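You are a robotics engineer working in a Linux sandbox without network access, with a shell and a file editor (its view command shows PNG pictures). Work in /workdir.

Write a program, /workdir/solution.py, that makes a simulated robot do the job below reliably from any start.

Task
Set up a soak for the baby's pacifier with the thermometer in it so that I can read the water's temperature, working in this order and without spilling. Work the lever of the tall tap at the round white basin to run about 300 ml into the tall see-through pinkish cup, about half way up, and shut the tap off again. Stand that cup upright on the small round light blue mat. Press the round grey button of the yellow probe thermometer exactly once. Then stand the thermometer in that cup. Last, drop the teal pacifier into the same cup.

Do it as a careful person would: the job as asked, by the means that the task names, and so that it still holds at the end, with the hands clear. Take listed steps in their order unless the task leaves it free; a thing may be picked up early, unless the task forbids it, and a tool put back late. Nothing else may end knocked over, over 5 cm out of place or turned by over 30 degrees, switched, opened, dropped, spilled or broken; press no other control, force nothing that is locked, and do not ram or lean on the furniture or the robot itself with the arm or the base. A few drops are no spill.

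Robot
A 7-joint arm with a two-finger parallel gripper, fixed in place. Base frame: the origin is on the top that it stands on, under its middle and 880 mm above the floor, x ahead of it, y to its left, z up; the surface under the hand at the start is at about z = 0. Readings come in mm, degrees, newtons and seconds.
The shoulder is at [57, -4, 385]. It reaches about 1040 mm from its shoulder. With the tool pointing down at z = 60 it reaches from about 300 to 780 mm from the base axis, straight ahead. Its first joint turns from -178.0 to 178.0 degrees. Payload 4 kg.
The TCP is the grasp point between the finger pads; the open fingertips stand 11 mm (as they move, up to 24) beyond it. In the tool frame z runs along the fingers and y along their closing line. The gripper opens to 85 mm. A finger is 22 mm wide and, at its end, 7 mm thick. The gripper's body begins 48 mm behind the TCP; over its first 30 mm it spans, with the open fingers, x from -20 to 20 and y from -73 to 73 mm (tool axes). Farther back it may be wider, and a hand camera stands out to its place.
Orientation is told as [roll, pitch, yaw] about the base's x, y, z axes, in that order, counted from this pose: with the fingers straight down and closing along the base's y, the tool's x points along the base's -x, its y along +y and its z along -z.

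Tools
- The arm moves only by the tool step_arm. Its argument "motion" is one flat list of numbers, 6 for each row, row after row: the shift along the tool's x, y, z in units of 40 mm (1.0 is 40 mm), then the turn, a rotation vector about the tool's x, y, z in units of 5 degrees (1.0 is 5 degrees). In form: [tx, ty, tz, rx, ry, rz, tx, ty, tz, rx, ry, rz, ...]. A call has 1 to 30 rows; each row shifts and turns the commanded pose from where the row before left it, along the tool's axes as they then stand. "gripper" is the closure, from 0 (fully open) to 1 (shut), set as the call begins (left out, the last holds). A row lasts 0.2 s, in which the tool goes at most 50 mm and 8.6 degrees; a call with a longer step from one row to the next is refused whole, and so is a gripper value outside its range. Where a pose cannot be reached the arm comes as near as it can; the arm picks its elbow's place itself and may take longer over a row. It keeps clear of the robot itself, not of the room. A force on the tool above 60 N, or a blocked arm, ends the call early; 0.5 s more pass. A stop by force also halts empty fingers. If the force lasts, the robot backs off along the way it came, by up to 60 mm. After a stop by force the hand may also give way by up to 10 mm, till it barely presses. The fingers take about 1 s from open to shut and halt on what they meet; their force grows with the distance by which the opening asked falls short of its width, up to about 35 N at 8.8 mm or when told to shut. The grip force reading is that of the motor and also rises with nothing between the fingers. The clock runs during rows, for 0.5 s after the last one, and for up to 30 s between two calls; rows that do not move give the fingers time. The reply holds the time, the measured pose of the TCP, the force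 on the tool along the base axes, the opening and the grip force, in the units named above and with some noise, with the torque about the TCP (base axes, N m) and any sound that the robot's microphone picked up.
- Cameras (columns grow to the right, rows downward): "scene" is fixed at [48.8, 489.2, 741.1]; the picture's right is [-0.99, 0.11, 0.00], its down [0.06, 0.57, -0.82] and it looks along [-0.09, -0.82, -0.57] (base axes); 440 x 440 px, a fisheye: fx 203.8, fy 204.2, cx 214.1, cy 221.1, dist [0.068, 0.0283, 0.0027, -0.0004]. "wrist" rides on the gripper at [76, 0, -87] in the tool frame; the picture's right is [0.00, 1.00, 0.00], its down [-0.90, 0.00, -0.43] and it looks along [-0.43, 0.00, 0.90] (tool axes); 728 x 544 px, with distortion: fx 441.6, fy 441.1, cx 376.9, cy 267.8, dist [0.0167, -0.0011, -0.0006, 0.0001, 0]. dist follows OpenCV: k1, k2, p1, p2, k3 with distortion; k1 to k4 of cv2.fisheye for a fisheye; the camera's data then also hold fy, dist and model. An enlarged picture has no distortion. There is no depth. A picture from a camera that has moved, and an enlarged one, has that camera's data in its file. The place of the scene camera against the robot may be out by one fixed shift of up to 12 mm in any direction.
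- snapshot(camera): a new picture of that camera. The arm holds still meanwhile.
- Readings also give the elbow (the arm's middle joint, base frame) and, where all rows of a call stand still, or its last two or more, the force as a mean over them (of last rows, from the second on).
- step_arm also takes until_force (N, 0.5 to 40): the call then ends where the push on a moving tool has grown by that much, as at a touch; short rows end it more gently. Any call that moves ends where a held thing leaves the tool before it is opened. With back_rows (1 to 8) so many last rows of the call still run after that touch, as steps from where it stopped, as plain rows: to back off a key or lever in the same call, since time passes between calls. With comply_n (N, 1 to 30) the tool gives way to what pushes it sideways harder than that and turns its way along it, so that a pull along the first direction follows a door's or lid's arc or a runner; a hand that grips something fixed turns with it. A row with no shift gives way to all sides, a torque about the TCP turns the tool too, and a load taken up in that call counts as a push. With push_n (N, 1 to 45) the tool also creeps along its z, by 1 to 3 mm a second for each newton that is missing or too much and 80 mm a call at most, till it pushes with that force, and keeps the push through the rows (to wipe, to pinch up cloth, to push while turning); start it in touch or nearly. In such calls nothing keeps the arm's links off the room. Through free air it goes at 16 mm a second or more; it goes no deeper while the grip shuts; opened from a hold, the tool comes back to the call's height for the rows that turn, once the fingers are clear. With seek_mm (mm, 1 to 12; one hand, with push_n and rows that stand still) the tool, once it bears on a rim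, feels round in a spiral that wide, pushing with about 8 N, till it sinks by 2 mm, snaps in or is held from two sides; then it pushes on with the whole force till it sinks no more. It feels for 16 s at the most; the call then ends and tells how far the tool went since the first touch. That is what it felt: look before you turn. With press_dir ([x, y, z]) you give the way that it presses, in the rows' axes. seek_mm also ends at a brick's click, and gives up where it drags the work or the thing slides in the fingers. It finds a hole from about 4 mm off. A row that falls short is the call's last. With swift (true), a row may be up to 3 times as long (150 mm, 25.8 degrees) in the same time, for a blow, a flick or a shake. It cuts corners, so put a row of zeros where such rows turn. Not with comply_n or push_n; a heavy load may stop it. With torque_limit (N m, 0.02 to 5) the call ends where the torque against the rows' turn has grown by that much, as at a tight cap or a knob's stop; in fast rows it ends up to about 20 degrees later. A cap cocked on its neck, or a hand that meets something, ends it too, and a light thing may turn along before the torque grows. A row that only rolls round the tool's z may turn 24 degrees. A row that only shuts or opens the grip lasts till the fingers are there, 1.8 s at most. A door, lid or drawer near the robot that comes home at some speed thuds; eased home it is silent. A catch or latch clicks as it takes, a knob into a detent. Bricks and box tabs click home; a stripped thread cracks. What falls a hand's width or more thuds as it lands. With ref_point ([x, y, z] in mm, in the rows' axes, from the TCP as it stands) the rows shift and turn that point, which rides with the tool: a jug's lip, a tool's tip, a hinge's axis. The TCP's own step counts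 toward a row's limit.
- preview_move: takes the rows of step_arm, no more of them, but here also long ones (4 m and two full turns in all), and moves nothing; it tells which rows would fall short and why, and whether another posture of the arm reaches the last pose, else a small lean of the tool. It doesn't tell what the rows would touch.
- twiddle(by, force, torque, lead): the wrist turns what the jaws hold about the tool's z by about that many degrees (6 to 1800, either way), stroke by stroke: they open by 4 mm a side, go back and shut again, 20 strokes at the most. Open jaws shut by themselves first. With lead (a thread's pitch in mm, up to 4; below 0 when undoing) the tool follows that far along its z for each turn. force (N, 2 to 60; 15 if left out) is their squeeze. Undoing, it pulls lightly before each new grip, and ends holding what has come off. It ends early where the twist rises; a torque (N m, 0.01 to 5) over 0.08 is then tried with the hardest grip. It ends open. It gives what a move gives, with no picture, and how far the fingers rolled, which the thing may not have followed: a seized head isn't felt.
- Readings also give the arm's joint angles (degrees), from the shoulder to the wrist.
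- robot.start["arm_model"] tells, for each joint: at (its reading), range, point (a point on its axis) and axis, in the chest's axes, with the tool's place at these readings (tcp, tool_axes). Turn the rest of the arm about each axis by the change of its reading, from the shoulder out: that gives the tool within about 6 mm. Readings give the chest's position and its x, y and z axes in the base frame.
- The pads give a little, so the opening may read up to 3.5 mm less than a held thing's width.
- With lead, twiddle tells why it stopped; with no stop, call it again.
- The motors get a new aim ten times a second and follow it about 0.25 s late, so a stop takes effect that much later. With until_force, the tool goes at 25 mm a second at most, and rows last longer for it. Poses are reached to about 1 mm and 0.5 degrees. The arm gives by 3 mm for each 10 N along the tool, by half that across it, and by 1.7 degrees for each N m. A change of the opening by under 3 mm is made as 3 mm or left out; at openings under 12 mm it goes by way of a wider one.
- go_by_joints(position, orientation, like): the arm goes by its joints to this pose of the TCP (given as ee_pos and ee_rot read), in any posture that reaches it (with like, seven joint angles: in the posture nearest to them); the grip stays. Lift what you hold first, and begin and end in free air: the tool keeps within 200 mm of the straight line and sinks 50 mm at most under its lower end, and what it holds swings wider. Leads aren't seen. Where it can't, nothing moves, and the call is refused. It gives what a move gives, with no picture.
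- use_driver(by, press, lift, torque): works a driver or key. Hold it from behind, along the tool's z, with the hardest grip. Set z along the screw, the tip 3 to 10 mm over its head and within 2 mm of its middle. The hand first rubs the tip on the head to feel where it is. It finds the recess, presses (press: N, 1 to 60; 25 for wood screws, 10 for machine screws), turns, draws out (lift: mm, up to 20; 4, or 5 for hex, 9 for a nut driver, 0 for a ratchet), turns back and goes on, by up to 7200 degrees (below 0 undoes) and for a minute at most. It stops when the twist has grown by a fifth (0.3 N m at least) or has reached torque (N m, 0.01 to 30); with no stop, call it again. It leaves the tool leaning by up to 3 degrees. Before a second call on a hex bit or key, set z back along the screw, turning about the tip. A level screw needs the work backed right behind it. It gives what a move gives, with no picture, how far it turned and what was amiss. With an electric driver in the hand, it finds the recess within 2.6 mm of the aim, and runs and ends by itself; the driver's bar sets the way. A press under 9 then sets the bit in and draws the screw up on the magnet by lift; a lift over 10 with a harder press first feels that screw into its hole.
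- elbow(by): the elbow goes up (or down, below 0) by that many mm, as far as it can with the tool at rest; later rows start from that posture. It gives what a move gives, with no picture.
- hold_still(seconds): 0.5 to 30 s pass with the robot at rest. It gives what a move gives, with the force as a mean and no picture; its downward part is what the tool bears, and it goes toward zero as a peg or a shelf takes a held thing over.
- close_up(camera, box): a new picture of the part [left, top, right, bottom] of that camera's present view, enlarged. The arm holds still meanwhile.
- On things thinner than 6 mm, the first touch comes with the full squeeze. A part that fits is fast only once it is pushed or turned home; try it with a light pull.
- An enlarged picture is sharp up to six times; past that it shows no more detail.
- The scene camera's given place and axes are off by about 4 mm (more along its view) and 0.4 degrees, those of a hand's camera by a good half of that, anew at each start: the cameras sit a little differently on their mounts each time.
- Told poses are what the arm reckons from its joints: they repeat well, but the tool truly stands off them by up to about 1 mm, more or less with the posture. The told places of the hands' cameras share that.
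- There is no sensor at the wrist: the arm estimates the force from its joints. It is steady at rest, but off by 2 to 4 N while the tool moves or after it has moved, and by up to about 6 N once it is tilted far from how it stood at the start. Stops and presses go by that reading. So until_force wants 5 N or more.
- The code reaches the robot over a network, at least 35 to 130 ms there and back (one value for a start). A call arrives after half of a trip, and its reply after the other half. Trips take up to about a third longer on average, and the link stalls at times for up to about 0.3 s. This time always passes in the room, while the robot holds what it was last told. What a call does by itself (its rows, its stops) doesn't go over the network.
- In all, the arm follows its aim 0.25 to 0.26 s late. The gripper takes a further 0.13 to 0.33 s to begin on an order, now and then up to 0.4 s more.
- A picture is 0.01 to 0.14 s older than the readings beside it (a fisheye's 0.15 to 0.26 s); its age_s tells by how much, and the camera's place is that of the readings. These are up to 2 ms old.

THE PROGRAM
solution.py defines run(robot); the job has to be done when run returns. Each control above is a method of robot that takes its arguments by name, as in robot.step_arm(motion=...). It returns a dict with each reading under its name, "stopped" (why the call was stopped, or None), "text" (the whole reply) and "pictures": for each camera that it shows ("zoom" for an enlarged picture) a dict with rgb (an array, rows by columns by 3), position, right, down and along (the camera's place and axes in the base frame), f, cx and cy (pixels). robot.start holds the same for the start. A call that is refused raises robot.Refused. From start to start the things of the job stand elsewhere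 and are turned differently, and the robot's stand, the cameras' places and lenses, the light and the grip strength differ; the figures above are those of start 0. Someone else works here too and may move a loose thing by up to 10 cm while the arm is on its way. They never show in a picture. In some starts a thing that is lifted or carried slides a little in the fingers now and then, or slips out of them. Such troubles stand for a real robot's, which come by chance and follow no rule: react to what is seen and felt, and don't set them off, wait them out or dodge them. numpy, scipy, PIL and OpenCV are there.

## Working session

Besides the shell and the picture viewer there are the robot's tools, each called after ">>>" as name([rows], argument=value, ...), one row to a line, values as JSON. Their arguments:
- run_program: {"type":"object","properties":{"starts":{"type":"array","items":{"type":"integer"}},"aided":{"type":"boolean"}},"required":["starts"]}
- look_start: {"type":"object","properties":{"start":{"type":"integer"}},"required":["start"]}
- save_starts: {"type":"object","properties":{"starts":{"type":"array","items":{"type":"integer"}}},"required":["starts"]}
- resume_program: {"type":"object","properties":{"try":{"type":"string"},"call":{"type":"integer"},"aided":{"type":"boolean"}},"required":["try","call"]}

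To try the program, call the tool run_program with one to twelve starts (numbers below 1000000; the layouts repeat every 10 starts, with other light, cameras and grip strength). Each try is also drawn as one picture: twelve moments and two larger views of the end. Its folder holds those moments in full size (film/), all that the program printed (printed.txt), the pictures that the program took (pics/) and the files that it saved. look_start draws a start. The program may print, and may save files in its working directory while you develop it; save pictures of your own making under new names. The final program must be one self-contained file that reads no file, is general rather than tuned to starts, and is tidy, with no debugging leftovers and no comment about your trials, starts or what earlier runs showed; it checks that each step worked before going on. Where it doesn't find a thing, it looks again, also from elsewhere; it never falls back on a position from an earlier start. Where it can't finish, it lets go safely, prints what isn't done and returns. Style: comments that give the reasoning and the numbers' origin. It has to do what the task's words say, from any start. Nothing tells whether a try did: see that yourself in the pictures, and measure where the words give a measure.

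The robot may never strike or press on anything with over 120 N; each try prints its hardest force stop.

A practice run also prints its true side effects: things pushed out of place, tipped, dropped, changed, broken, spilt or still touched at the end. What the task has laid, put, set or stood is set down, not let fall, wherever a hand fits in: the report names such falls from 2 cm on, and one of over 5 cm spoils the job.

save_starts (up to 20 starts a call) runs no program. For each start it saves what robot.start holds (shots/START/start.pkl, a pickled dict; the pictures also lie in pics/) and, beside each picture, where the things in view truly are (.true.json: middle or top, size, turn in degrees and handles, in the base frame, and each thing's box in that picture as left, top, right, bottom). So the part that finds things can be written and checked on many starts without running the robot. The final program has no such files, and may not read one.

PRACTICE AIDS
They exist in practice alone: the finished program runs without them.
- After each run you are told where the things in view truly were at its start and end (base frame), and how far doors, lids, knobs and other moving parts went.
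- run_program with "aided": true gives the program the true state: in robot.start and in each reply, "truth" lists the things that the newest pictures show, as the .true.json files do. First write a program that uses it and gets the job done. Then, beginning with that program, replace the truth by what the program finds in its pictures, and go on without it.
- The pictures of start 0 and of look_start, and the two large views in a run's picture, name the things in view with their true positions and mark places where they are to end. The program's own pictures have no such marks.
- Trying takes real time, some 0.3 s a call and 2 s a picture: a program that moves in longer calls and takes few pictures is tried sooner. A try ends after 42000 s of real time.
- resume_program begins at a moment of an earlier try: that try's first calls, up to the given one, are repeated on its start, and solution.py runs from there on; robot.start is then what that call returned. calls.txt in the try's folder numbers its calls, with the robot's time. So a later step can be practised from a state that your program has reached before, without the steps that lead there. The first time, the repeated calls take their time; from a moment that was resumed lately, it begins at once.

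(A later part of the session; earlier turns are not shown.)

```bash
cd /workdir && cat src/a_base.py src/b_arm.py
```

```text
"""Fill the cup at the tap, stand it on the mat, and put the thermometer and the pacifier in.

Everything is found with the wrist camera, by laying the known outline of a thing over the
picture. Free moves are checked against a model of the arm and of what was seen on the counter.
Lengths are in mm and angles in degrees, in the robot's base frame unless said otherwise.
"""
import itertools
from collections import namedtuple

import cv2
import numpy as np
from scipy import ndimage
from scipy.spatial import cKDTree
from scipy.spatial.transform import Rotation

UP = np.array([0.0, 0.0, 1.0])
TOOL_DOWN = np.diag([-1.0, 1.0, -1.0])   # the pose from which roll, pitch and yaw are counted
CAMERA_AT = np.array([76.0, 0.0, -87.0])  # wrist camera in the tool frame, from the data sheet
CAMERA_DIP = 25.5                         # it looks this far in toward the fingers
FULL_OPENING = 85.0

# Shapes of the things, as measured in wrist pictures.
CUP_HEIGHT, CUP_FOOT_R, CUP_RIM_R = 135.0, 36.0, 49.5
CUP_WALL, CUP_FLOOR = 1.5, 3.0
MAT_R, MAT_HEIGHT = 46.0, 4.0
BULB_R, BULB_HEIGHT = 8.5, 26.0  # the pacifier's teat, when it lies on its shield
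# The thermometer in its own frame: from its middle, x toward the tip and z out of the display.
BODY_ENDS, BODY_HALF_WIDTH, TIP = (-85.0, -5.0), 14.0, np.array([85.0, 0.0, 0.0])
BUTTON, BUTTON_R, DISPLAY = np.array([-73.0, 0.0, 11.0]), 6.0, np.array([-31.0, 0.0, 8.0])
GRIP_AT = -70.0  # held near its end, it reaches the cup's floor with the fingers above the rim
BASIN_R, BASIN_HEIGHT, BASIN_FLOOR = 195.0, 111.0, 12.0
DRAIN_R, DRAIN_HEIGHT = 20.0, 10.0
# Radius and height, up the basin's inside and down its outside.
BASIN_PROFILE = [(0, 8), (105, 8), (150, 40), (178, 85), (184, 111), (195, 111), (181, 55), (145, 15)]

# The tap in the basin's frame: origin under the drain, x along the wall (away from the lever's
# side), y away from the wall. Each tube is a centre line and a radius.
SPOUT = np.array([0.0, -70.0, 330.0])
TAP_TUBES = [
    ([(0, -250, 20), (0, -250, 158)], 20.0),
    ([(0, -250, 170), (0, -250, 345)], 10.5),
    ([(0, -228, 379), (0, -175, 401.5)], 10.5),
    ([(0, -145, 401.5), (0, -92, 379)], 10.5),
    ([(0, -70, 355), (0, -70, 332)], 10.5),
]
# The lever is a pin that stands on its pivot when shut, and opens by tipping toward y.
LEVER_PIVOT, LEVER_PIN, LEVER_R = np.array([-35.0, -250.0, 135.0]), np.array([-4.5, 0.0, 89.0]), 5.5
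WALL_Y = -385.0  # the front of the plugs in the wall
SHELVES = ((-np.inf, -np.inf, 455.0), (-335.0, -222.0, np.inf))  # opposite corners, basin's frame
ROBOT_FOOT = ((-np.inf, -215.0, -np.inf), (125.0, 215.0, 100.0))  # the same, in the base frame


class Failed(Exception):
    """A step of the job has gone wrong."""


class NoWay(Failed):
    """No move to where the arm should go is both in reach and clear."""


# ---------------------------------------------------------------- geometry

def heading(azimuth):
    """Level unit vector(s) at an azimuth."""
    a = np.radians(azimuth)
    return np.stack([np.cos(a), np.sin(a), np.zeros_like(a)], axis=-1)


def azimuth_of(v):
    return float(np.degrees(np.arctan2(v[1], v[0])))


def turn(axis, angle):
    return Rotation.from_rotvec(np.asarray(axis, float) * angle, degrees=True).as_matrix()


def tool_axes(azimuth, tilt, lean=0.0):
    """Tool pointing `tilt` from straight down toward `azimuth`, the camera on that side.

    `lean` then rolls it about the level line toward the azimuth.
    """
    ahead, t = heading(azimuth), np.radians(tilt)
    z = np.sin(t) * ahead - np.cos(t) * UP
    x = np.cos(t) * ahead + np.sin(t) * UP
    return turn(ahead, lean) @ np.column_stack([x, np.cross(z, x), z])


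def camera_pose(target, azimuth, slant, distance):
    """Tool pose whose camera looks at `target` toward `azimuth`, `slant` from straight down.

    The target shows 8 degrees above the picture's middle, as the fingers fill its lower part.
    """
    axes = tool_axes(azimuth, slant + CAMERA_DIP - 8)
    eye = target - distance * tool_axes(azimuth, slant)[:, 2]
    return eye - axes @ CAMERA_AT, axes


def at_height(p, z):
    return np.array([p[0], p[1], z], float)


def level_distance(a, b):
    return np.linalg.norm((np.asarray(a) - np.asarray(b))[..., :2], axis=-1)


def box_distance(points, box):
    return np.linalg.norm(points - np.clip(points, *box), axis=-1)


def polyline(corners, step):
    """Points about `step` apart along straight pieces."""
    corners = np.asarray(corners, float)
    return np.vstack([np.linspace(a, b, int(np.linalg.norm(b - a) / step) + 2)
                      for a, b in zip(corners, corners[1:])])


def lathe(profile, step=7.0):
    """Points on the surface that a (radius, height) profile sweeps about the z axis."""
    return np.vstack([r * heading(np.linspace(0, 360, int(2 * np.pi * r / step) + 1,
                                              endpoint=False)) + z * UP
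                      for r, z in polyline(profile, step)])


def cup_radius(height):
    return CUP_FOOT_R + (CUP_RIM_R - CUP_FOOT_R) * height / CUP_HEIGHT


def water_volume(level):
    """Millilitres in the cup when the water stands `level` above its foot (a cone's frustum)."""
    r0, r1 = cup_radius(CUP_FLOOR) - CUP_WALL, cup_radius(level) - CUP_WALL
    return np.pi * (level - CUP_FLOOR) * (r0 * r0 + r0 * r1 + r1 * r1) / 3000.0


class Basin:
    """The basin's frame: where its drain is and which way the counter runs."""

    def __init__(self, x, y, azimuth):
        self.origin, self.azimuth = np.array([x, y, 0.0]), float(azimuth)
        self.axes = turn(UP, azimuth)

    def to_base(self, p):
        return np.asarray(p, float) @ self.axes.T + self.origin

    def from_base(self, p):
        return (np.asarray(p, float) - self.origin) @ self.axes

    def holds(self, place):
        return level_distance(place, self.origin) < BASIN_R - CUP_RIM_R

    def beside(self, foot, gap):
        """`foot`; or, where a cup there would be within `gap` of the rim, the nearest place farther out."""
        least = 0.0 if self.holds(foot) else BASIN_R + cup_radius(BASIN_HEIGHT) + gap
        return foot + heading(azimuth_of(foot - self.origin)) * max(least - level_distance(foot, self.origin), 0)


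def finger_reach(opening):
    """How far the fingertips stand beyond the TCP: 11 mm open and 24 mm shut, along an arc."""
    return 24.0 - 13.0 * (opening / FULL_OPENING) ** 2.5


def hand_spheres(opening):
    """Spheres (x, y, z, radius; tool frame) that cover fingers, knuckles, body and cameras."""
    tip, half = finger_reach(opening), opening / 2
    knuckle = 42.0 + 10.0 * opening / FULL_OPENING  # the hand is 127 wide shut and 146 open
    one_side = [(x, half + 5, tip - back, 7) for x in (-5, 5) for back in (6, 18, 31)]
    one_side += [(0, half + 12, tip - 46, 15), (0, (half + 12 + knuckle) / 2, tip - 58, 19),
                 (0, knuckle, -66, 22), (0, 22, -68, 22), (55, 28, -160, 25)]
    middle = [(0, 0, -105, 40), (0, 0, -140, 44), (78, 0, -98, 25), (50, 0, -115, 15),
              (60, 0, -160, 25)]
    one_side = np.array(one_side, float)
    return np.vstack([one_side, one_side * [1, -1, 1, 1], middle])


# ---------------------------------------------------------------- the arm and its surroundings

NO_LOAD = np.zeros((0, 4))
UPPER_ARM, FOREARM = 420.8, 314.3  # between the joints' axes in the arm's model
STRETCH = UPPER_ARM + FOREARM


def tightness(gaps):
    """The cost of passing close to something: what was seen may be a few mm off."""
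    return np.maximum(25 - gaps, 0) ** 2 / 10


def strain(stretch):
    """The cost of reaching far: with the elbow bent by under 40 degrees the shoulder sags and lags."""
    return np.maximum(stretch - STRETCH * np.cos(np.radians(40 / 2)), 0) / 3


class Kinematics:
    """The arm's model, for many postures (rows of seven joint angles) at once."""

    def __init__(self, start):
        model, chest = start["arm_model"], np.array(start["chest axes"]).T
        origin = np.array(start["chest position"])
        self.home = np.array(model["at"])
        self.low, self.high = np.array(model["range"]).T
        self.points = np.array(model["point"]) @ chest.T + origin
        self.axes = np.array(model["axis"]) @ chest.T
        self.axes /= np.linalg.norm(self.axes, axis=1, keepdims=True)
        self.tcp = chest @ model["tcp"] + origin
        self.tool = Rotation.from_matrix(chest @ np.array(model["tool_axes"]).T).as_matrix()

    def forward(self, q):
        """TCP, tool axes, and a point and direction of each joint's axis."""
        angles = np.radians(q - self.home)
        rot, shift = np.tile(np.eye(3), (len(q), 1, 1)), np.zeros((len(q), 3))
        points, axes = [], []
        for point, axis, angle in zip(self.points, self.axes, angles.T):
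            points.append(rot @ point + shift)
            axes.append(rot @ axis)
            rot = rot @ Rotation.from_rotvec(np.outer(angle, axis)).as_matrix()
            shift = points[-1] - rot @ point
        return rot @ self.tcp + shift, rot @ self.tool, np.stack(points, 1), np.stack(axes, 1)

    def solve(self, q, position, axes, steps, tidy=0.0):
        """Move postures to a pose by the least joint motion, which is also what step_arm does.

        `tidy` draws the spare freedom toward an elbow on top and a wrist in mid range.
        Returns the postures and whether each arrived, 2 degrees inside the joints' ranges.
        """
        arm = 300.0  # weighs a shift against a turn
        for step in range(steps + 1):
            tcp, tool, points, joints = self.forward(q)
            twist = Rotation.from_matrix(axes @ tool.transpose(0, 2, 1)).as_rotvec()
            error = np.hstack([(position - tcp) / arm, twist])
            if step == steps:
                return q, np.linalg.norm(error, axis=1) < 0.006
            moves = np.concatenate([np.cross(joints, tcp[:, None] - points) / arm, joints], 2)
            inverse = moves @ np.linalg.inv(moves.transpose(0, 2, 1) @ moves + 1e-3 * np.eye(6))
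            change = np.degrees(inverse @ error[..., None])[..., 0]
            if step < steps - 6:
                pull = -tidy * (q * [0, 0, 1, 0, 0.3, 0, 0.3])[..., None]
                change += (pull - inverse @ (moves.transpose(0, 2, 1) @ pull))[..., 0]
            change /= np.maximum(1, np.abs(change).max(axis=1, keepdims=True) / 20)
            q = np.clip(q + change, self.low + 2, self.high - 2)

    def spheres(self, q, hand):
        """Centres (postures x spheres x 3) and radii that cover the hand and the arm's links."""
        tcp, tool, points, _ = self.forward(q)
        centres = [tcp[:, None] + hand[:, :3] @ tool.transpose(0, 2, 1)]
        radii = [hand[:, 3]]
        for inner, outer, count, radius in ((5, 6, 5, 46), (3, 5, 7, 49), (2, 3, 4, 56)):
            share = np.linspace(0, 0.85, count)[:, None]
            centres.append(points[:, [inner]] * (1 - share) + points[:, [outer]] * share)
            radii.append(np.full(count, radius))
        return np.concatenate(centres, 1), np.concatenate(radii)


class Room:
    """What the arm has to keep clear of: the counter, the wall, and named clouds of points."""

    FAR = 60.0  # gaps wider than this all count the same

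    def __init__(self):
        self.basin, self.clouds = None, {}
        self.edges = np.zeros((0, 3))  # what stereo has shown of the things on the counter
        self.floor = 260.0             # till then, the hand stays above any bottle or toothbrush

    def set(self, name, points):
        self.clouds[name] = cKDTree(points)

    def forget(self, name):
        self.clouds.pop(name, None)

    def set_basin(self, basin):
        self.basin = basin
        self.set("basin", basin.to_base(lathe(BASIN_PROFILE)))
        line = polyline([p for corners, _ in TAP_TUBES for p in corners], 6.0)
        radius = np.where(line[:, 2] < 170, 20.0, 11.0)[:, None]
        self.set("tap", basin.to_base(np.vstack(
            [line + radius * d for d in np.vstack([np.eye(3), -np.eye(3)])])))
        self.set("lever", basin.to_base(polyline([LEVER_PIVOT, LEVER_PIVOT + LEVER_PIN], 6)))

    def add_edges(self, points):
        """Take in edge points, without those of the basin, tap and wall, whose shape is known."""
        local = self.basin.from_base(points)
        new = ((level_distance(local, [0, 0, 0]) > BASIN_R + 12) & (local[:, 1] > WALL_Y + 20)
               & (level_distance(local, LEVER_PIVOT + [25, 0, 0]) > 50))
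        self.keep_edges(np.vstack([self.edges, points[new]]))

    def set_thing(self, name, points):
        """One of the job's things is kept track of by name, so its edges are not clutter."""
        self.set(name, points)
        own = ((cKDTree(points[:, :2]).query(self.edges[:, :2])[0] < 14)
               & (self.edges[:, 2] < 1.3 * points[:, 2].max()))
        self.keep_edges(self.edges[~own])

    def keep_edges(self, points):
        """Keep the highest edge in each 5 mm square, and count all under it as solid."""
        points = points[np.argsort(-points[:, 2])]
        self.edges = points[np.unique(np.round(points[:, :2] / 5), axis=0, return_index=True)[1]]
        solid = np.vstack([self.edges - depth * UP for depth in range(0, 280, 8)])
        self.set("clutter", solid[solid[:, 2] > 0])

    def crowded(self, place):
        """Whether something higher than the fingers are long stands within a hand's width of a place."""
        return np.any((level_distance(self.edges, place) < 150) & (self.edges[:, 2] > 60))

    def gaps(self, centres, radii, ignore=()):
        """The narrowest gap between the spheres and anything else, for each posture."""
        gap = centres[..., 2] - (-np.inf if "counter" in ignore else self.floor)
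        if self.basin is not None:
            local = self.basin.from_base(centres)
            gap = np.minimum(gap, np.minimum(local[..., 1] - WALL_Y, box_distance(local, SHELVES)))
        for name, tree in self.clouds.items():
            if name not in ignore:
                reach = self.FAR + radii.max()
                gap = np.minimum(gap, tree.query(centres, distance_upper_bound=reach)[0])
        return np.minimum((gap - radii).min(axis=1), self.FAR)


class Arm:
    """Moves the arm, and keeps its newest readings."""

    def __init__(self, robot, room):
        self.robot, self.room = robot, room
        self.model = Kinematics(robot.start)
        self.random = np.random.default_rng(0)
        self.load = NO_LOAD  # spheres round what the hand holds, in the tool frame
        self.entry = None  # the pose in free air at which the last swing ended
        self.camera_shift = np.zeros(3)
        self.take(robot.start)

    def take(self, reply):
        self.reply = reply
        self.position = np.array(reply["ee_pos"], float)
        self.axes = Rotation.from_euler("xyz", reply["ee_rot"], degrees=True).as_matrix() @ TOOL_DOWN
        self.joints = np.array(reply["joint angles"], float)
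        self.opening = reply["width"]
        return reply

    def look(self):
        return View(self.robot.snapshot(camera="wrist")["pictures"]["wrist"], self)

    def grip(self, opening):
        self.take(self.robot.step_arm(motion=[0.0] * 12, gripper=1 - opening / FULL_OPENING))

    def follow(self, poses, start=None, **options):
        """One row for each pose, counted from `start` or from here. Returns why it stopped, or None."""
        rows, (p, axes) = [], start or (self.position, self.axes)
        for next_p, next_axes in poses:
            rows.append([*axes.T @ (next_p - p) / 40,
                         *Rotation.from_matrix(axes.T @ next_axes).as_rotvec(degrees=True) / 5])
            p, axes = next_p, next_axes
        for first in range(0, len(rows), 30):
            reply = self.take(self.robot.step_arm(motion=np.ravel(rows[first:first + 30]).tolist(), **options))
            if reply["stopped"]:
                return reply["stopped"]
        return None

    def line_to(self, position, axes, speed, smooth=True):
        """Poses 0.2 s apart on a straight line, by default starting and ending gently."""
        twist = Rotation.from_matrix(axes @ self.axes.T).as_rotvec()
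        # A degree of turn counts as 6 mm, so that both limits of a row are met at about 240 mm/s.
        length = max(np.linalg.norm(position - self.position), 6 * np.degrees(np.linalg.norm(twist)))
        count = int(length * (np.pi / 2 if smooth else 1) / (0.2 * speed)) + 1
        shares = np.arange(1, count + 1) / count
        shares = (1 - np.cos(np.pi * shares)) / 2 if smooth else shares
        return [(self.position + s * (position - self.position),
                 Rotation.from_rotvec(s * twist).as_matrix() @ self.axes) for s in shares]

    def move(self, position, axes=None, speed=200.0):
        """A straight move that has to arrive."""
        stopped = self.follow(self.line_to(position, self.axes if axes is None else axes, speed))
        if stopped or np.linalg.norm(self.position - position) > 12:
            raise Failed(f"the arm did not get to {np.round(position)} ({stopped or 'out of reach'})")

    def feel(self, position, axes=None, speed=25.0, force=6.0):
        """A slow straight move that ends at a touch. Returns whether it touched."""
        poses = self.line_to(position, self.axes if axes is None else axes, speed, smooth=False)
        return self.follow(poses, until_force=force) is not None

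    def hand(self, opening=None, load=None):
        return np.vstack([hand_spheres(self.opening if opening is None else opening),
                          self.load if load is None else load])

    def gaps(self, q, ignore=(), **hand):
        hand = self.hand(**hand)
        centres, radii = self.model.spheres(q, hand)
        # The robot's foot and its column, 55 mm round the first joint, are in the hand's way only.
        near, first_joint = centres[:, :len(hand)], self.model.points[0]
        column = box_distance(near, [at_height(first_joint, z) for z in (0, self.model.points[1][2])]) - 55
        own = (np.minimum(column, box_distance(near, ROBOT_FOOT)) - hand[:, 3]).min(axis=1)
        return np.minimum(own, self.room.gaps(centres, radii, ignore))

    def trace(self, q, ways):
        """Postures along straight moves through each way's poses, and which ways can be done."""
        postures, done = [q], np.ones(len(q), bool)
        for leg in range(len(ways[0])):
            p0, axes0 = self.model.forward(q)[:2]
            p1, axes1 = (np.array([way[leg][k] for way in ways]) for k in (0, 1))
            twist = Rotation.from_matrix(axes1 @ axes0.transpose(0, 2, 1)).as_rotvec()
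            count = int(max(np.linalg.norm(p1 - p0, axis=1).max() / 25, np.abs(twist).max() / 0.1)) + 1
            for s in np.arange(1, count + 1) / count:
                axes = Rotation.from_rotvec(s * twist).as_matrix() @ axes0
                q, arrived = self.model.solve(q, p0 + s * (p1 - p0), axes, 5)
                postures.append(q)
                done &= arrived
        return np.stack(postures, 1), done

    def shortlist(self, ways, costs, ignore=(), **hand):
        """Numbers of the most promising ways, judged quickly by hand and forearm with the elbow on top."""
        hand, model = self.hand(**hand), self.model
        p, axes = (np.array([[pose[k] for pose in way] for way in ways]) for k in (0, 1))
        wrist = p + axes @ model.tool.T @ (model.points[5] - model.tcp)
        stretch = np.linalg.norm(model.points[1] - wrist, axis=2, keepdims=True)
        inward = (model.points[1] - wrist) / stretch
        upward = (UP - inward * inward[..., 2:]) / np.sqrt(1 - inward[..., 2:] ** 2)
        cosine = np.clip((FOREARM ** 2 + stretch ** 2 - UPPER_ARM ** 2) / (2 * FOREARM * stretch), -1, 1)
        to_elbow = cosine * inward + np.sqrt(1 - cosine ** 2) * upward
        forearm = wrist[:, :, None] + to_elbow[:, :, None] * np.arange(0, 250, 50)[:, None]
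        centres = np.concatenate([p[:, :, None] + hand[:, :3] @ np.swapaxes(axes, -1, -2), forearm], axis=2)
        radii = np.tile(np.r_[hand[:, 3], np.full(5, 42)], p.shape[1])
        gaps = self.room.gaps(centres.reshape(len(ways), -1, 3), radii, ignore)
        stretch = stretch.max(axis=(1, 2))
        cost = np.array(costs) + tightness(gaps) + strain(stretch)
        return [i for i in np.argsort(cost) if gaps[i] > 0 and stretch[i] < STRETCH + 5][:120]

    def postures_for(self, ways, numbers):
        """Distinct postures at the first poses of the ways with these numbers, and each one's number."""
        # Seeds: elbow on top with the wrist rolled to either side, and the present posture.
        wrists = ((0, 30, 0), (0, 30, 120), (0, 30, -120), (80, -30, 60), (-80, -30, -60))
        seeds = np.array([[[azimuth_of(ways[i][0][0]), 45, 0, 95, *wrist] for wrist in wrists] + [self.joints]
                          for i in numbers]).reshape(-1, 7)
        index = np.repeat(numbers, len(wrists) + 1)
        p, axes = (np.array([ways[i][0][k] for i in index]) for k in (0, 1))
        q, arrived = self.model.solve(seeds, p, axes, 40, tidy=0.2)
        # The elbow stays on top and ahead, away from the shelves and from the camera's pole.
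        arrived &= (q[:, 1] > -3) & (np.abs(q[:, 2]) < 45)
        _, distinct = np.unique(np.c_[index, np.round(q / 15)][arrived], axis=0, return_index=True)
        return q[arrived][distinct], index[arrived][distinct]

    def rank(self, q, index, ways, costs, gap=3.0, **check):
        """Of postures and their ways (lists of poses), those in reach and clear, the best first."""
        if len(q):
            postures, done = self.trace(q, [ways[i] for i in index])
            postures, index = postures[done], index[done]
        if not len(index):
            return []
        gaps = self.gaps(postures.reshape(-1, 7), **check).reshape(len(index), -1).min(axis=1)
        spare = np.minimum(postures - self.model.low, self.model.high - postures).min(axis=(1, 2))
        # A point of cost stands for about 10 degrees of joint travel. An untwisted arm is
        # preferred, as it leaves room for the straight moves that follow.
        stretch = STRETCH * np.cos(np.radians(postures[..., 3].min(axis=1) / 2))
        cost = (np.array(costs)[index] + tightness(gaps) + strain(stretch) + np.maximum(12 - spare, 0)
                + np.abs(postures[:, 0] - self.joints).max(axis=1) / 10
                + np.abs(postures[:, 0, [2, 4]]).sum(axis=1) / 15)
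        return [(index[i], postures[i, 0]) for i in np.argsort(cost) if gaps[i] >= gap]

    def route(self, goal):
        """Postures that lead to `goal` by clear straight lines in joint space, or None."""
        ends = np.array([self.joints, goal])
        end_points, end_gaps = self.model.forward(ends)[0], self.gaps(ends)

        def clear(q):
            # The gap may be as narrow as it is at either end, but has to widen from there to 30.
            away = np.linalg.norm(self.model.forward(q)[0][:, None] - end_points, axis=2)
            return self.gaps(q) >= np.minimum((end_gaps - 4 + away / 10).min(axis=1), 30)

        def leg_clear(a, b):  # steps of 2 degrees are 25 mm at the hand
            return clear(np.linspace(a, b, int(np.abs(b - a).max() / 2) + 2)).all()

        if leg_clear(*ends):
            return [goal]
        for spread in (10, 20, 35):
            share = self.random.uniform(0.1, 0.9, (60, 1))
            vias = self.joints + share * (goal - self.joints) + self.random.normal(0, spread, (60, 7))
            vias[:, 1] -= spread  # a more upright upper arm lifts the hand
            vias = np.clip(vias, self.model.low + 5, self.model.high - 5)
            vias = vias[clear(vias) & (vias[:, 1] > -3)]
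            for via in sorted(vias, key=lambda via: np.linalg.norm(via - ends, axis=1).sum()):
                if leg_clear(self.joints, via) and leg_clear(via, goal):
                    return [via, goal]
        return None

    def swing(self, goal):
        """Go to a posture along the straight line in joint space."""
        start = self.joints
        tcp, axes = self.model.forward(np.linspace(start, goal, 9))[:2]
        # go_by_joints refuses arcs that sink 50 mm or bulge 200 mm: those go in two halves.
        bulge = np.linalg.norm(tcp - np.linspace(tcp[0], tcp[-1], 9), axis=1).max()
        if bulge > 150 or tcp[:, 2].min() < min(tcp[0, 2], tcp[-1, 2]) - 35:
            self.swing((start + goal) / 2)
            return self.swing(goal)
        angles = Rotation.from_matrix(axes[-1] @ TOOL_DOWN).as_euler("xyz", degrees=True)
        reply = self.take(self.robot.go_by_joints(
            position=tcp[-1].tolist(), orientation=angles.tolist(), like=goal.tolist()))
        if reply["stopped"]:
            raise Failed(f"the arm was stopped on its way ({reply['stopped']})")

    def free_air_near(self, q, **check):
        """A posture with room to swing in, one straight and clear move from `q`: upward and maybe aside."""
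        if self.gaps(q[None])[0] >= 35:
            return q
        p, axes = (part[0] for part in self.model.forward(q[None])[:2])
        sideways = np.vstack([np.zeros(3)] + [d * heading(np.arange(0, 360, 45)) for d in (25, 60, 120)])
        offsets = np.vstack([sideways + height * UP for height in (50, 100, 150)])
        postures, done = self.trace(np.tile(q, (len(offsets), 1)), [[(p + o, axes)] for o in offsets])
        gaps = self.gaps(postures.reshape(-1, 7), **check).reshape(len(offsets), -1).min(axis=1)
        cost = tightness(gaps) + tightness(self.gaps(postures[:, -1]) - 8) + np.linalg.norm(offsets, axis=1) / 50
        cost[~done | (gaps < 3)] = np.inf
        return postures[np.argmin(cost), -1] if np.isfinite(cost.min()) else q

    def reach(self, ways, costs, purpose, gap=3.0, **check):
        """Go to the first pose of the best way that can be got to, and return that way's number."""
        opening = self.opening if len(self.load) else check.get("opening", self.opening)
        if opening < self.opening - 3:  # the hand travels as narrow as it can
            self.grip(opening)
        numbers = self.shortlist(ways, costs, **check)
        ranked = self.rank(*self.postures_for(ways, numbers), ways, costs, gap, **check) if numbers else []
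        for number, posture in ranked[:8]:
            route = self.route(self.free_air_near(posture, **check))
            if route is None:
                continue
            try:
                for goal in route:
                    self.swing(goal)
            except self.robot.Refused:
                continue
            self.entry = self.position, self.axes
            if opening > self.opening + 3:
                self.grip(opening)
            if np.linalg.norm(self.position - ways[number][0][0]) > 3:
                self.move(*ways[number][0], speed=120)
            return number
        raise NoWay(f"the arm has no clear way to {purpose}")

    def choose(self, ways, costs, purpose, **check):
        """The best way that straight moves can follow from here. These keep a held cup upright."""
        ranked = self.rank(np.tile(self.joints, (len(ways), 1)), np.arange(len(ways)), ways, costs, **check)
        if not ranked:
            raise NoWay(f"the arm has no clear way to {purpose}")
        return ways[ranked[0][0]]

    def aim(self, target, distance, slant=10.0, azimuth=None, offsets=((0, 0, 0),)):
        """Point the camera at `target`, about as asked. Returns the poses for the offsets."""
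        azimuth = azimuth_of(target) if azimuth is None else azimuth
        changes = list(itertools.product((0, -20, 20, -45, 45), (0, 12, -12, 25, -25, -36),
                                         (0, 60, 130)))
        poses = [camera_pose(target, azimuth + a, slant + s, distance + d) for a, s, d in changes]
        ways = [[(p + offset, axes) for offset in offsets] for p, axes in poses]
        costs = [abs(a) / 4 + abs(s) / 1.5 + d / 6 for a, s, d in changes]
        opening = self.opening if len(self.load) else FULL_OPENING  # open fingers hide the least
        return ways[self.reach(ways, costs, f"look at {np.round(target)}", gap=20, opening=opening)]

    def look_at(self, target, distance, slant=10.0, azimuth=None):
        self.aim(target, distance, slant, azimuth)
        return self.look()

    def look_from_above(self, target, distance, azimuths, spread):
        """Pictures from over a target: one from `spread` toward each azimuth, or for None from the middle."""
        offsets = [np.zeros(3) if a is None else spread * heading(a) for a in azimuths]
        views = []
        for pose in self.aim(target, distance, offsets=offsets):
            if views:
                self.move(*pose)
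            views.append(self.look())
        return views
```

```bash
cd /workdir && cat src/c_view.py src/d_find.py
```

```text
# ---------------------------------------------------------------- pictures

class View:
    """A wrist picture without distortion, in colours that do not depend on the light.

    Its images are NaN where the fingers hide the view.
    """

    def __init__(self, picture, arm):
        self.eye = picture["position"] + arm.axes @ arm.camera_shift
        self.axes = np.column_stack([picture["right"], picture["down"], picture["along"]])
        self.lens = np.array([[picture["f"], 0, picture["cx"]],
                              [0, picture.get("fy", picture["f"]), picture["cy"]], [0, 0, 1]])
        self.size = picture["rgb"].shape[1::-1]
        maps = cv2.initUndistortRectifyMap(self.lens, np.array(picture.get("dist", np.zeros(5))),
                                           None, self.lens, self.size, cv2.CV_32FC1)
        rgb = cv2.remap(cv2.GaussianBlur(np.float32(picture["rgb"]), (0, 0), 0.6), *maps,
                        cv2.INTER_LINEAR, borderValue=(np.nan,) * 3)
        self.unmasked = np.log(rgb.mean(axis=2) + 12)
        rgb[self.hand_mask(arm)] = np.nan
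        # Logarithms turn shade into an offset. The brighter, colourless part of any picture here
        # is white tile or basin, which gives the colour of the light.
        log = np.log(rgb + 12)
        seen = log[::3, ::3].reshape(-1, 3)
        seen = seen[(seen.max(axis=1) < np.log(262)) & (np.ptp(seen, axis=1) < 0.3)]
        bright = seen[seen.mean(axis=1) >= np.median(seen.mean(axis=1))]
        red, green, blue = np.moveaxis(log - np.median(bright, axis=0), -1, 0)
        self.light = (red + green + blue) / 3
        self.red = red - green    # above 0 toward red, below 0 toward teal
        self.blue = blue - green  # above 0 toward blue, below 0 toward yellow
        self.metal = -self.light / 4 - 10 * blur(self.blue, 1.0)  # nickel is 0.04 yellower than tile
        self.yellow = -self.blue - np.maximum(self.red, 0)  # leaves out wood and the brown floor

    def hand_mask(self, arm):
        """Where the fingers are: their outline in the tool frame, 2 mm too wide for mounting play."""
        mask = np.zeros(self.size[::-1], np.uint8)
        tip, half = finger_reach(arm.opening), arm.opening / 2
        for side in (-1, 1):
            pad = itertools.product((-12, 12), (half - 2, half + 9), (tip, tip - 42))
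            link = [(x, half + y, tip - back) for x in (-12, 9)
                    for y, back in ((9, 14), (15, 32), (-2, 42), (18, 50))]
            knuckle = [(x, y, z) for x in (-20, 19) for y, z in
                       ((half - 1, tip - 44), (half + 16, tip - 46), (14, -58), (70, -62))]
            for part in (list(pad), link, knuckle):
                corners = arm.position + (np.array(part) * [1, side, 1]) @ arm.axes.T
                cv2.fillConvexPoly(mask, cv2.convexHull(np.int32(self.project(corners))), 1)
        return mask > 0

    def project(self, points):
        local = (points - self.eye) @ self.axes @ self.lens.T
        return np.clip(local[..., :2] / np.maximum(local[..., 2:], 1.0), -5000, 5000)

    def rays(self, pixels):
        """Directions through pixels, scaled to 1 along the view."""
        pixels = np.concatenate([pixels, np.ones_like(pixels)[..., :1]], axis=-1)
        return pixels @ (self.axes @ np.linalg.inv(self.lens)).T

    def on_plane(self, pixels, z):
        rays = self.rays(pixels)
        return self.eye + rays * (z - self.eye[2]) / np.minimum(rays[..., 2:], -1e-3)

    def sample(self, image, points):
        """Values of one of this view's images where it shows these points; NaN where it does not."""
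        pixels = self.project(points).reshape(-1, 2)
        padded = np.zeros((-(-len(pixels) // 1024) * 1024, 2), np.float32)  # remap wants short rows
        padded[:len(pixels)] = pixels
        values = cv2.remap(image, padded.reshape(-1, 1024, 2), None, cv2.INTER_LINEAR,
                           borderValue=np.nan)
        return values.ravel()[:len(pixels)].reshape(points.shape[:-1])


def blur(image, sigma):
    """A Gaussian mean that leaves NaNs out."""
    known = np.isfinite(image)
    weight = cv2.GaussianBlur(np.float32(known), (0, 0), sigma)
    return cv2.GaussianBlur(np.where(known, image, 0), (0, 0), sigma) / np.maximum(weight, 1e-3)


def edge_points(views):
    """Points in space on the edges that five pictures show: one, and two pairs on either side of it.

    Level planes are swept from the floor up; an edge lies on the plane on which the pictures agree.
    Of each pair the better match counts, as an edge may be hidden from one side.
    """
    first = views[0]
    details = [np.float32(v.light - blur(v.light, 3)) for v in views]  # without the moving shadows
    detail = np.nan_to_num(details[0])
    slope = np.hypot(*np.gradient(cv2.GaussianBlur(first.light, (0, 0), 1.0)))
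    rows, columns = np.nonzero(slope[::2, ::2] > 0.012)
    rows, columns = 2 * rows, 2 * columns
    # Even steps in 1/distance are even steps in the picture: about half a pixel each.
    heights = first.eye[2] - 1 / np.linspace(1 / 1500, 1 / max(first.eye[2] - 270, 170), 160)
    costs = np.empty((len(heights), len(rows)), np.float32)
    to_rays = first.axes @ np.linalg.inv(first.lens)
    for k, z in enumerate(heights):
        mismatch = []
        for view, other in zip(views[1:], details[1:]):
            plane = np.eye(3) + np.outer(first.eye - view.eye, UP) / (z - first.eye[2])
            warped = cv2.warpPerspective(other, view.lens @ view.axes.T @ plane @ to_rays, first.size,
                                         flags=cv2.INTER_LINEAR | cv2.WARP_INVERSE_MAP, borderValue=np.nan)
            hidden = np.isnan(warped)
            warped[hidden] = -detail[hidden]
            unlike = cv2.blur((warped - detail) ** 2, (7, 7))[rows, columns]
            mismatch.append(unlike / (cv2.blur(warped ** 2 + detail ** 2, (7, 7))[rows, columns] + 1e-5))
        costs[k] = np.minimum(*mismatch[:2]) + np.minimum(*mismatch[2:])
    best, lowest = costs.argmin(axis=0), costs.min(axis=0)
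    rival = np.where(np.abs(np.arange(len(heights))[:, None] - best) > 6, costs, 4).min(axis=0)
    sure = (lowest < 0.3) & (rival > 1.5 * lowest + 0.12)
    points = first.on_plane(np.c_[columns, rows][sure], heights[best[sure], None])
    # A false match stands alone, a true one among its neighbours along the edge.
    company = cKDTree(points).query_ball_point(points, 9.0, return_length=True)
    return points[(points[:, 2] > 12) & (company >= 8)]

# ---------------------------------------------------------------- finding things
# Each finder gives a score of up to 1: the share of the thing's outline that the picture bears out.

Sighting = namedtuple("Sighting", "place score angle", defaults=[0.0])
ROUND = heading(np.arange(0, 360, 7.5))


def contrast(view, image, points, outward, width, full):
    """Mean over an outline of how much `image` is higher inside it; `full` is a clear step."""
    inside, outside = (view.sample(image, points + side * width * outward) for side in (-1, 1))
    return np.nan_to_num(np.tanh((inside - outside) / full)).mean(axis=-1)


def climb(score, start, spans):
    """Best parameters near `start`: a grid round the best so far, finer in each round.

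    The first span is a length. Outlines are probed half that wide, and 1.5 mm at the last.
    """
    best, spans = np.array(start, float), np.array(spans, float)
    grid = np.array(list(itertools.product((0, -0.5, 0.5, -1, 1), repeat=len(best))))
    while True:
        trials = best + grid * spans
        scores = score(trials, max(spans[0] / 2, 1.5))
        best = trials[np.argmax(scores)]
        if spans[0] < 0.6:
            return best, scores.max()
        spans *= 0.6


def search(view, score, step, near=None):
    """Best place (x, y) on the counter for a round thing, anywhere in reach or `near` a point."""
    middle, half = (np.zeros(2), 1100) if near is None else (near[:2], 140)
    ticks = np.arange(-half, half, step)
    places = middle + np.stack(np.meshgrid(ticks, ticks), -1).reshape(-1, 2)
    pixels = view.project(raised(places, 0)[:, 0])
    places = places[np.all((pixels > 0) & (pixels < view.size), axis=1)
                    & (level_distance(places, middle) < half)]
    if not len(places):
        return middle, 0.0
    scores = np.concatenate([score(part, step) for part in np.array_split(places, len(places) // 4000 + 1)])
    fits = []
    for _ in range(3):
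        fits.append(climb(score, places[np.argmax(scores)], [step, step]))
        scores[level_distance(places, fits[-1][0]) < 40] = -1
    return max(fits, key=lambda fit: fit[1])


def raised(places, z):
    """Rows of (x, y, ...) as points at a height, shaped to have an outline added."""
    return np.c_[places[:, :2], np.full(len(places), z)][:, None]


def camera_shift(views, arm):
    """How far the camera sits from its told place (tool frame), by where the open fingers show.

    The last view is from the arm's present pose. The brightest of all leaves only the fingers dark.
    """
    dark = -np.fmax.reduce([view.unmasked for view in views])
    half, tip = arm.opening / 2, finger_reach(arm.opening)
    edges = [((8.3, half + 1.5, tip), (8.3, half + 6, tip), (0.8, 0, 0.6)),  # from, to, outward
             ((6, half, tip), (-7, half, tip), (0, -1, 0)),
             ((-11.3, half, tip - 5), (-11.3, half, tip - 30), (0, -1, 0))]
    points = np.vstack([np.linspace(a, b, 10) for a, b, _ in edges])
    outward = np.repeat([edge[2] for edge in edges], 10, axis=0)
    points, outward = (np.vstack([v, v * [1, -1, 1]]) for v in (points, outward))

    def score(shifts, width):
        seen = arm.position + (points - shifts[:, None]) @ arm.axes.T
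        return contrast(views[-1], dark, seen, outward @ arm.axes.T, width / 3, 1.0)

    return climb(score, np.zeros(3), [6, 6, 6])


def find_drain(view):
    """The drain: a dark disc on a plain white floor, with the basin's rim round it."""
    light = blur(view.light, 1.5)

    def score(places, width):
        middle = raised(places, DRAIN_HEIGHT)
        dark = contrast(view, -light, middle + DRAIN_R * ROUND[::2], ROUND[::2], max(width, 3), 0.25)
        floor = view.sample(light, middle + np.vstack([r * ROUND[::2] for r in (32, 48)]))
        plain = np.nan_to_num(np.exp(-floor.std(axis=1) / 0.15))
        return dark * plain

    place, strength = search(view, score, 7)
    rim = [view.sample(light, at_height(place, BASIN_HEIGHT) + (BASIN_R + d) * ROUND) for d in (-8, 0, 8)]
    marked = np.mean(np.ptp(rim, axis=0) > 0.05)
    return Sighting(at_height(place, 0), strength * min(1.0, 2 * marked))


def tube_score(view, middle, along, radius, width, sides=(-1, 1)):
    """Outline of tubes of brushed nickel, which is darker and yellower than wall and basin.

    Of a tube that runs upward, side 1 is the right one.
    """
    right = np.cross(middle - view.eye, along)
    right /= np.linalg.norm(right, axis=-1, keepdims=True)
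    return np.mean([contrast(view, view.metal, middle + radius * side * right, side * right, width, 0.3)
                    for side in sides], axis=0)


def tap_score(view, frames, width):
    """How well the tap above the basin's rim fits, for rows of the basin's (x, y, azimuth)."""
    rods = TAP_TUBES[1:] + [(LEVER_PIVOT + np.outer([0.3, 0.95], LEVER_PIN), LEVER_R)]
    lines = [polyline(corners, 10.0) for corners, _ in rods]
    radii = np.vstack([np.full((len(line), 1), rod[1]) for line, rod in zip(lines, rods)])
    along = np.vstack([np.gradient(line, axis=0) for line in lines])
    axes = Rotation.from_euler("z", frames[:, 2:], degrees=True).as_matrix().transpose(0, 2, 1)
    return tube_score(view, raised(frames, 0) + np.vstack(lines) @ axes, along @ axes, radii, width)


def fit_basin(views, start, spans):
    """The basin's frame, from the drain and the tap."""
    def score(frames, width):
        drain = raised(frames, DRAIN_HEIGHT) + DRAIN_R * ROUND
        return np.mean([0.7 * tap_score(v, frames, width)
                        + 0.3 * contrast(v, -v.light, drain, ROUND, width, 0.3) for v in views], axis=0)

    frame, strength = climb(score, start, spans)
    return Basin(*frame), strength


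def find_basin(view, drain):
    """Try the tap on all sides of the drain, then fit the whole."""
    frames = np.c_[np.tile(drain[:2], (360, 1)), np.arange(-180, 180)]
    return fit_basin([view], frames[np.argmax(tap_score(view, frames, 6))], [8, 8, 2])


def find_lever(view, basin):
    """Pivot and angle of a lever that is about shut.

    The pin's left edge may lie in front of the riser, so only its right edge counts, and the
    riser only from where it shows above the pin.
    """
    riser, riser_r = basin.to_base(np.linspace((0, -250, 205), (0, -250, 275), 12)), TAP_TUBES[1][1]

    def score(rows, width):  # rows hold a shift away from the wall, and the angle
        shift = rows[:, None, :1] * basin.axes[:, 1]
        pins = Rotation.from_euler("x", -rows[:, 1:], degrees=True).apply(LEVER_PIN)[:, None] @ basin.axes.T
        pin = basin.to_base(LEVER_PIVOT) + shift + np.linspace(0.35, 0.92, 12)[:, None] * pins
        return (tube_score(view, riser + shift, UP, riser_r, width)
                + tube_score(view, pin, pins, LEVER_R, width, sides=[1])) / 2

    rows = np.array(list(itertools.product(np.arange(-10, 11, 2.0), np.arange(-2, 7, 2.0))))
    (shift, angle), strength = climb(score, rows[np.argmax(score(rows, 3))], [3, 3])
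    return Sighting(basin.to_base(LEVER_PIVOT + [0, shift, 0]), strength, angle)


def cup_outline(view, feet):
    """The cup's silhouette: its foot where the wall faces the camera, elsewhere its rim."""
    foot = feet + CUP_FOOT_R * ROUND
    normal = ROUND - UP * (CUP_RIM_R - CUP_FOOT_R) / CUP_HEIGHT
    facing = np.sum(normal * (view.eye - foot), axis=-1, keepdims=True) > 0
    return np.where(facing, foot, feet + CUP_RIM_R * ROUND + CUP_HEIGHT * UP)


def pinkness(view):
    """The cup tints what is behind it pink by 0.05 to 0.15; the room's other pink things have 0.3.

    Teal and yellow are levelled off, so that they do not pass for the cup's surround.
    """
    return np.maximum(blur(view.red + view.blue, 1.5), -0.04) + 0 * view.light


def find_cup(view, near=None):
    """Middle of the upright cup's foot, on the counter or as high as `near`."""
    pink, foot_z = pinkness(view), 0.0 if near is None else near[2]

    def score(places, width):
        feet = raised(places, foot_z)
        too_pink = (view.sample(pink, feet + lathe([(25, 10), (30, 120)], 40)) > 0.21).mean(axis=1)
        return contrast(view, pink, cup_outline(view, feet), ROUND, max(width, 4), 0.04) - too_pink

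    place, strength = search(view, score, 8, near)
    return Sighting(at_height(place, foot_z), strength)


def find_held_cup(view, foot):
    """The same for the cup in the hand, where 0.4 of its rim shows. A slide takes it ahead and down."""
    pink, rim = pinkness(view), CUP_RIM_R * ROUND + CUP_HEIGHT * UP
    place, strength = climb(lambda feet, width: contrast(view, pink, feet[:, None] + rim, ROUND, width, 0.04),
                            foot, [12, 12, 8])
    return Sighting(place, strength)


def pale_teal(view):
    """Near 1 for the mat's light blue-green, which is paler than the teal things."""
    return np.exp(-((view.red + 0.33) / 0.22) ** 2)


def find_mat(view, near=None):
    """Middle of the bare mat's top."""
    colour = pale_teal(view)

    def score(places, width):
        middle = raised(places, MAT_HEIGHT)
        filled = np.nan_to_num(view.sample(colour, middle + 20 * ROUND[::4])).mean(axis=1)
        return filled * contrast(view, colour, middle + MAT_R * ROUND, ROUND, width, 0.3)

    place, strength = search(view, score, 8, near)
    return Sighting(at_height(place, MAT_HEIGHT), strength)


def find_mat_under(view, foot):
    """Middle of the mat under or beside the cup, by the third or more of its edge that still shows."""
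    colour = pale_teal(view)
    cv2.fillConvexPoly(colour, cv2.convexHull(np.int32(view.project(foot + CUP_POINTS))), np.nan)

    def score(places, width):
        middle = raised(places, MAT_HEIGHT)
        shown = np.isfinite(view.sample(colour, middle + (MAT_R - width) * ROUND)).mean(axis=1)
        return contrast(view, colour, middle + MAT_R * ROUND, ROUND, width, 0.3) / np.maximum(shown, 1 / 3)

    place, strength = search(view, score, 4, foot)
    return Sighting(at_height(place, MAT_HEIGHT), strength)


def blobs(view, mask, z, smallest, largest):
    """The mask's patches of a given area (mm2), each as its pixels' points on the level z."""
    labels, _ = ndimage.label(mask)
    for number, box in enumerate(ndimage.find_objects(labels), 1):
        rows, columns = np.nonzero(labels[box] == number)
        points = view.on_plane(np.c_[columns + box[1].start, rows + box[0].start], z)
        depth = (points - view.eye) @ view.axes[:, 2]
        area = np.sum((depth / view.lens[0, 0]) ** 2 * depth / (view.eye[2] - z))
        if smallest < area < largest:
            yield points


def thermometer_score(view, origins, axes, width):
    """How well the thermometer fits, for rows of its middle and its axes (along, across, up)."""
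    def place(points):
        return origins[:, None] + np.asarray(points, float) @ axes.transpose(0, 2, 1)

    # The body's outline, but for where the display lies across it.
    side = [((u, v * BODY_HALF_WIDTH, 0), (0, v, 0)) for u in (-80, -72, -64, -56, -48, -17, -10) for v in (-1, 1)]
    side += [((u, v, 0), (d, 0, 0)) for u, d in zip(BODY_ENDS, (-1, 1)) for v in (-9, -5, 5, 9)]
    points, outward = place([s[0] for s in side]), place([s[1] for s in side]) - origins[:, None]
    facing = np.sum(outward * (view.eye - points), axis=-1, keepdims=True) > 0
    points = points + np.where(facing, -5, 5) * axes[:, None, :, 2]
    body = contrast(view, view.yellow, points, outward, width, 0.2)
    outward = ROUND[::4] @ axes.transpose(0, 2, 1)
    button = contrast(view, -view.yellow, place([BUTTON - 2 * UP]) + BUTTON_R * outward, outward, min(width, 3), 0.2)
    rod = place([(u, 0, 0) for u in range(5, 80, 8)])
    probe = np.minimum(*(contrast(view, -view.light, rod + 3 * across, across, 3, 0.2)
                         for across in (axes[:, None, :, 1], -axes[:, None, :, 1])))
    return 0.7 * body + 0.2 * button + 0.1 * probe


def find_thermometer(view, near=None):
    """The lying thermometer's middle, and the azimuth toward its tip."""
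    def score(rows, width):  # rows hold the middle of the yellow body, which the pictures fix best
        axes = Rotation.from_euler("z", rows[:, 2:], degrees=True).as_matrix()
        return thermometer_score(view, raised(rows, 7)[:, 0] - np.mean(BODY_ENDS) * axes[..., 0], axes, width)

    fits = [(np.zeros(3), 0.0)]
    # The body is 0.6 yellow, but only 0.17 where a lamp glares on it.
    for points in itertools.chain(*(blobs(view, view.yellow > least, 12, 400, 3500) for least in (0.35, 0.12))):
        # The patch is the longer part of the body, up to the display, or the whole body.
        middle = points.mean(axis=0)
        rows = np.array([[*(middle + shift * heading(a))[:2], a] for a in range(0, 360, 10) for shift in (0, 9, 18)])
        fits.append(climb(score, rows[np.argmax(score(rows, 5))], [8, 8, 8]))
    row, strength = max(fits, key=lambda fit: fit[1])
    return Sighting(at_height(row, 7) - np.mean(BODY_ENDS) * heading(row[2]), strength, row[2])


def thermometer_face(view, middles, axes, width=0.0):
    """What a picture shows on and round the thermometer's upper face: 1 for yellow, else 0."""
    face = np.array(list(itertools.product(np.arange(-95, 5, 1.5), np.arange(-19.5, 20, 1.5), [6.0])))
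    yellow = blur(np.clip(view.yellow / 0.6, 0, 1), 1 + 2 * width) + 0 * view.light
    return view.sample(yellow, middles[:, None] + face @ axes.transpose(0, 2, 1))


def fit_held_thermometer(first, first_pose, view, pose):
    """The held thermometer's pose (middle, axes) near `pose`, by its looks in a first picture.

    Between the pads it can only slide in their plane and turn about the closing line.
    """
    middle, axes = pose

    def poses(rows):  # shifts along it and out of its display, and a turn about the grip
        turned = axes @ Rotation.from_euler("y", rows[:, 2:], degrees=True).as_matrix()
        return middle + rows[:, :2] @ axes[:, ::2].T + GRIP_AT * (axes - turned)[..., 0], turned

    def score(rows, width):
        looks = thermometer_face(first, first_pose[0][None], first_pose[1][None], width - 1.5)
        unlike = np.ma.masked_invalid(thermometer_face(view, *poses(rows), width - 1.5) - looks) ** 2
        return 1 - unlike.mean(axis=1).filled(1) / np.nanvar(looks)

    row, strength = max((climb(score, [0, 0, angle], [10, 8, 10]) for angle in (0, -20, 20)),
                        key=lambda fit: fit[1])
    middles, turned = poses(row[None])
    return (middles[0], turned[0]), strength


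def find_pacifier(view, near=None):
    """The teat's bulb, a round cream patch next to strong teal, and the long way of the teal shield."""
    teal = blur(view.red, 1.0) + 0 * view.light < -0.45
    cream = (blur(view.blue, 1.0) < -0.16) & (view.red > -0.1)
    fits = [Sighting(np.zeros(3), 0.0)]
    for bulb in blobs(view, cream, BULB_HEIGHT, 70, 450):
        middle = bulb.mean(axis=0)
        for shield in blobs(view, teal, 9, 150, 1400):
            touching = cKDTree(view.project(shield)).query(view.project(bulb))[0].min() < 4
            if touching and np.ptp(shield, axis=0).max() < 55:
                rim = contrast(view, -view.blue, middle + BULB_R * ROUND, ROUND, 4, 0.15)
                long_way = np.linalg.eigh(np.cov(shield[:, :2].T))[1][:, 1]
                fits.append(Sighting(middle, rim, azimuth_of(long_way)))
    return max(fits, key=lambda fit: fit.score)


def water_level(view, foot):
    """Height of the water above the cup's foot: its surface is a disc darker and bluer than the cup."""
    wet = -blur(view.red, 1.0) * 3 - view.light

    def score(levels, width):
        radii = cup_radius(levels[:, :1, None]) - CUP_WALL
        return contrast(view, wet, foot + levels[:, :1, None] * UP + radii * ROUND, ROUND, width, 0.3)

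    levels = np.arange(CUP_FLOOR, CUP_HEIGHT)[:, None]
    level, strength = climb(score, levels[np.argmax(score(levels, 2.5))], [3])
    return level[0], strength


def display_is_lit(view, thermometer):
    """The digits glow cyan on a black field; they cover about a quarter of it."""
    field = DISPLAY + np.array(list(itertools.product(np.arange(-7, 7, 0.5), np.arange(-15, 15, 0.5), [0])))
    points = thermometer.place + field @ turn(UP, thermometer.angle).T
    return np.mean((view.sample(view.red, points) < -0.15) & (view.sample(view.light, points) > -0.9)) > 0.04


def pacifier_colours(view):
    """Broad patches of the shield's teal or the teat's cream: not the digits, nor a fringe of yellow."""
    teal, cream = (view.red < -0.4) & (view.light < -0.3), (view.blue < -0.1) & (view.blue > -0.4)
    return ndimage.binary_opening(teal, np.ones((5, 5))) | ndimage.binary_opening(cream, np.ones((5, 5)))


def coloured_points(views, colour, foot, heights):
    """Points in and round the cup, 4 mm apart, that have a colour in every one of the views."""
    ticks = np.arange(-88, 89, 4.0)
    points = foot + np.array(list(itertools.product(ticks, ticks, np.arange(*heights, 4.0))))
    return points[np.all([view.sample(np.float32(colour(view)), points) > 0.5 for view in views], axis=0)]
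```

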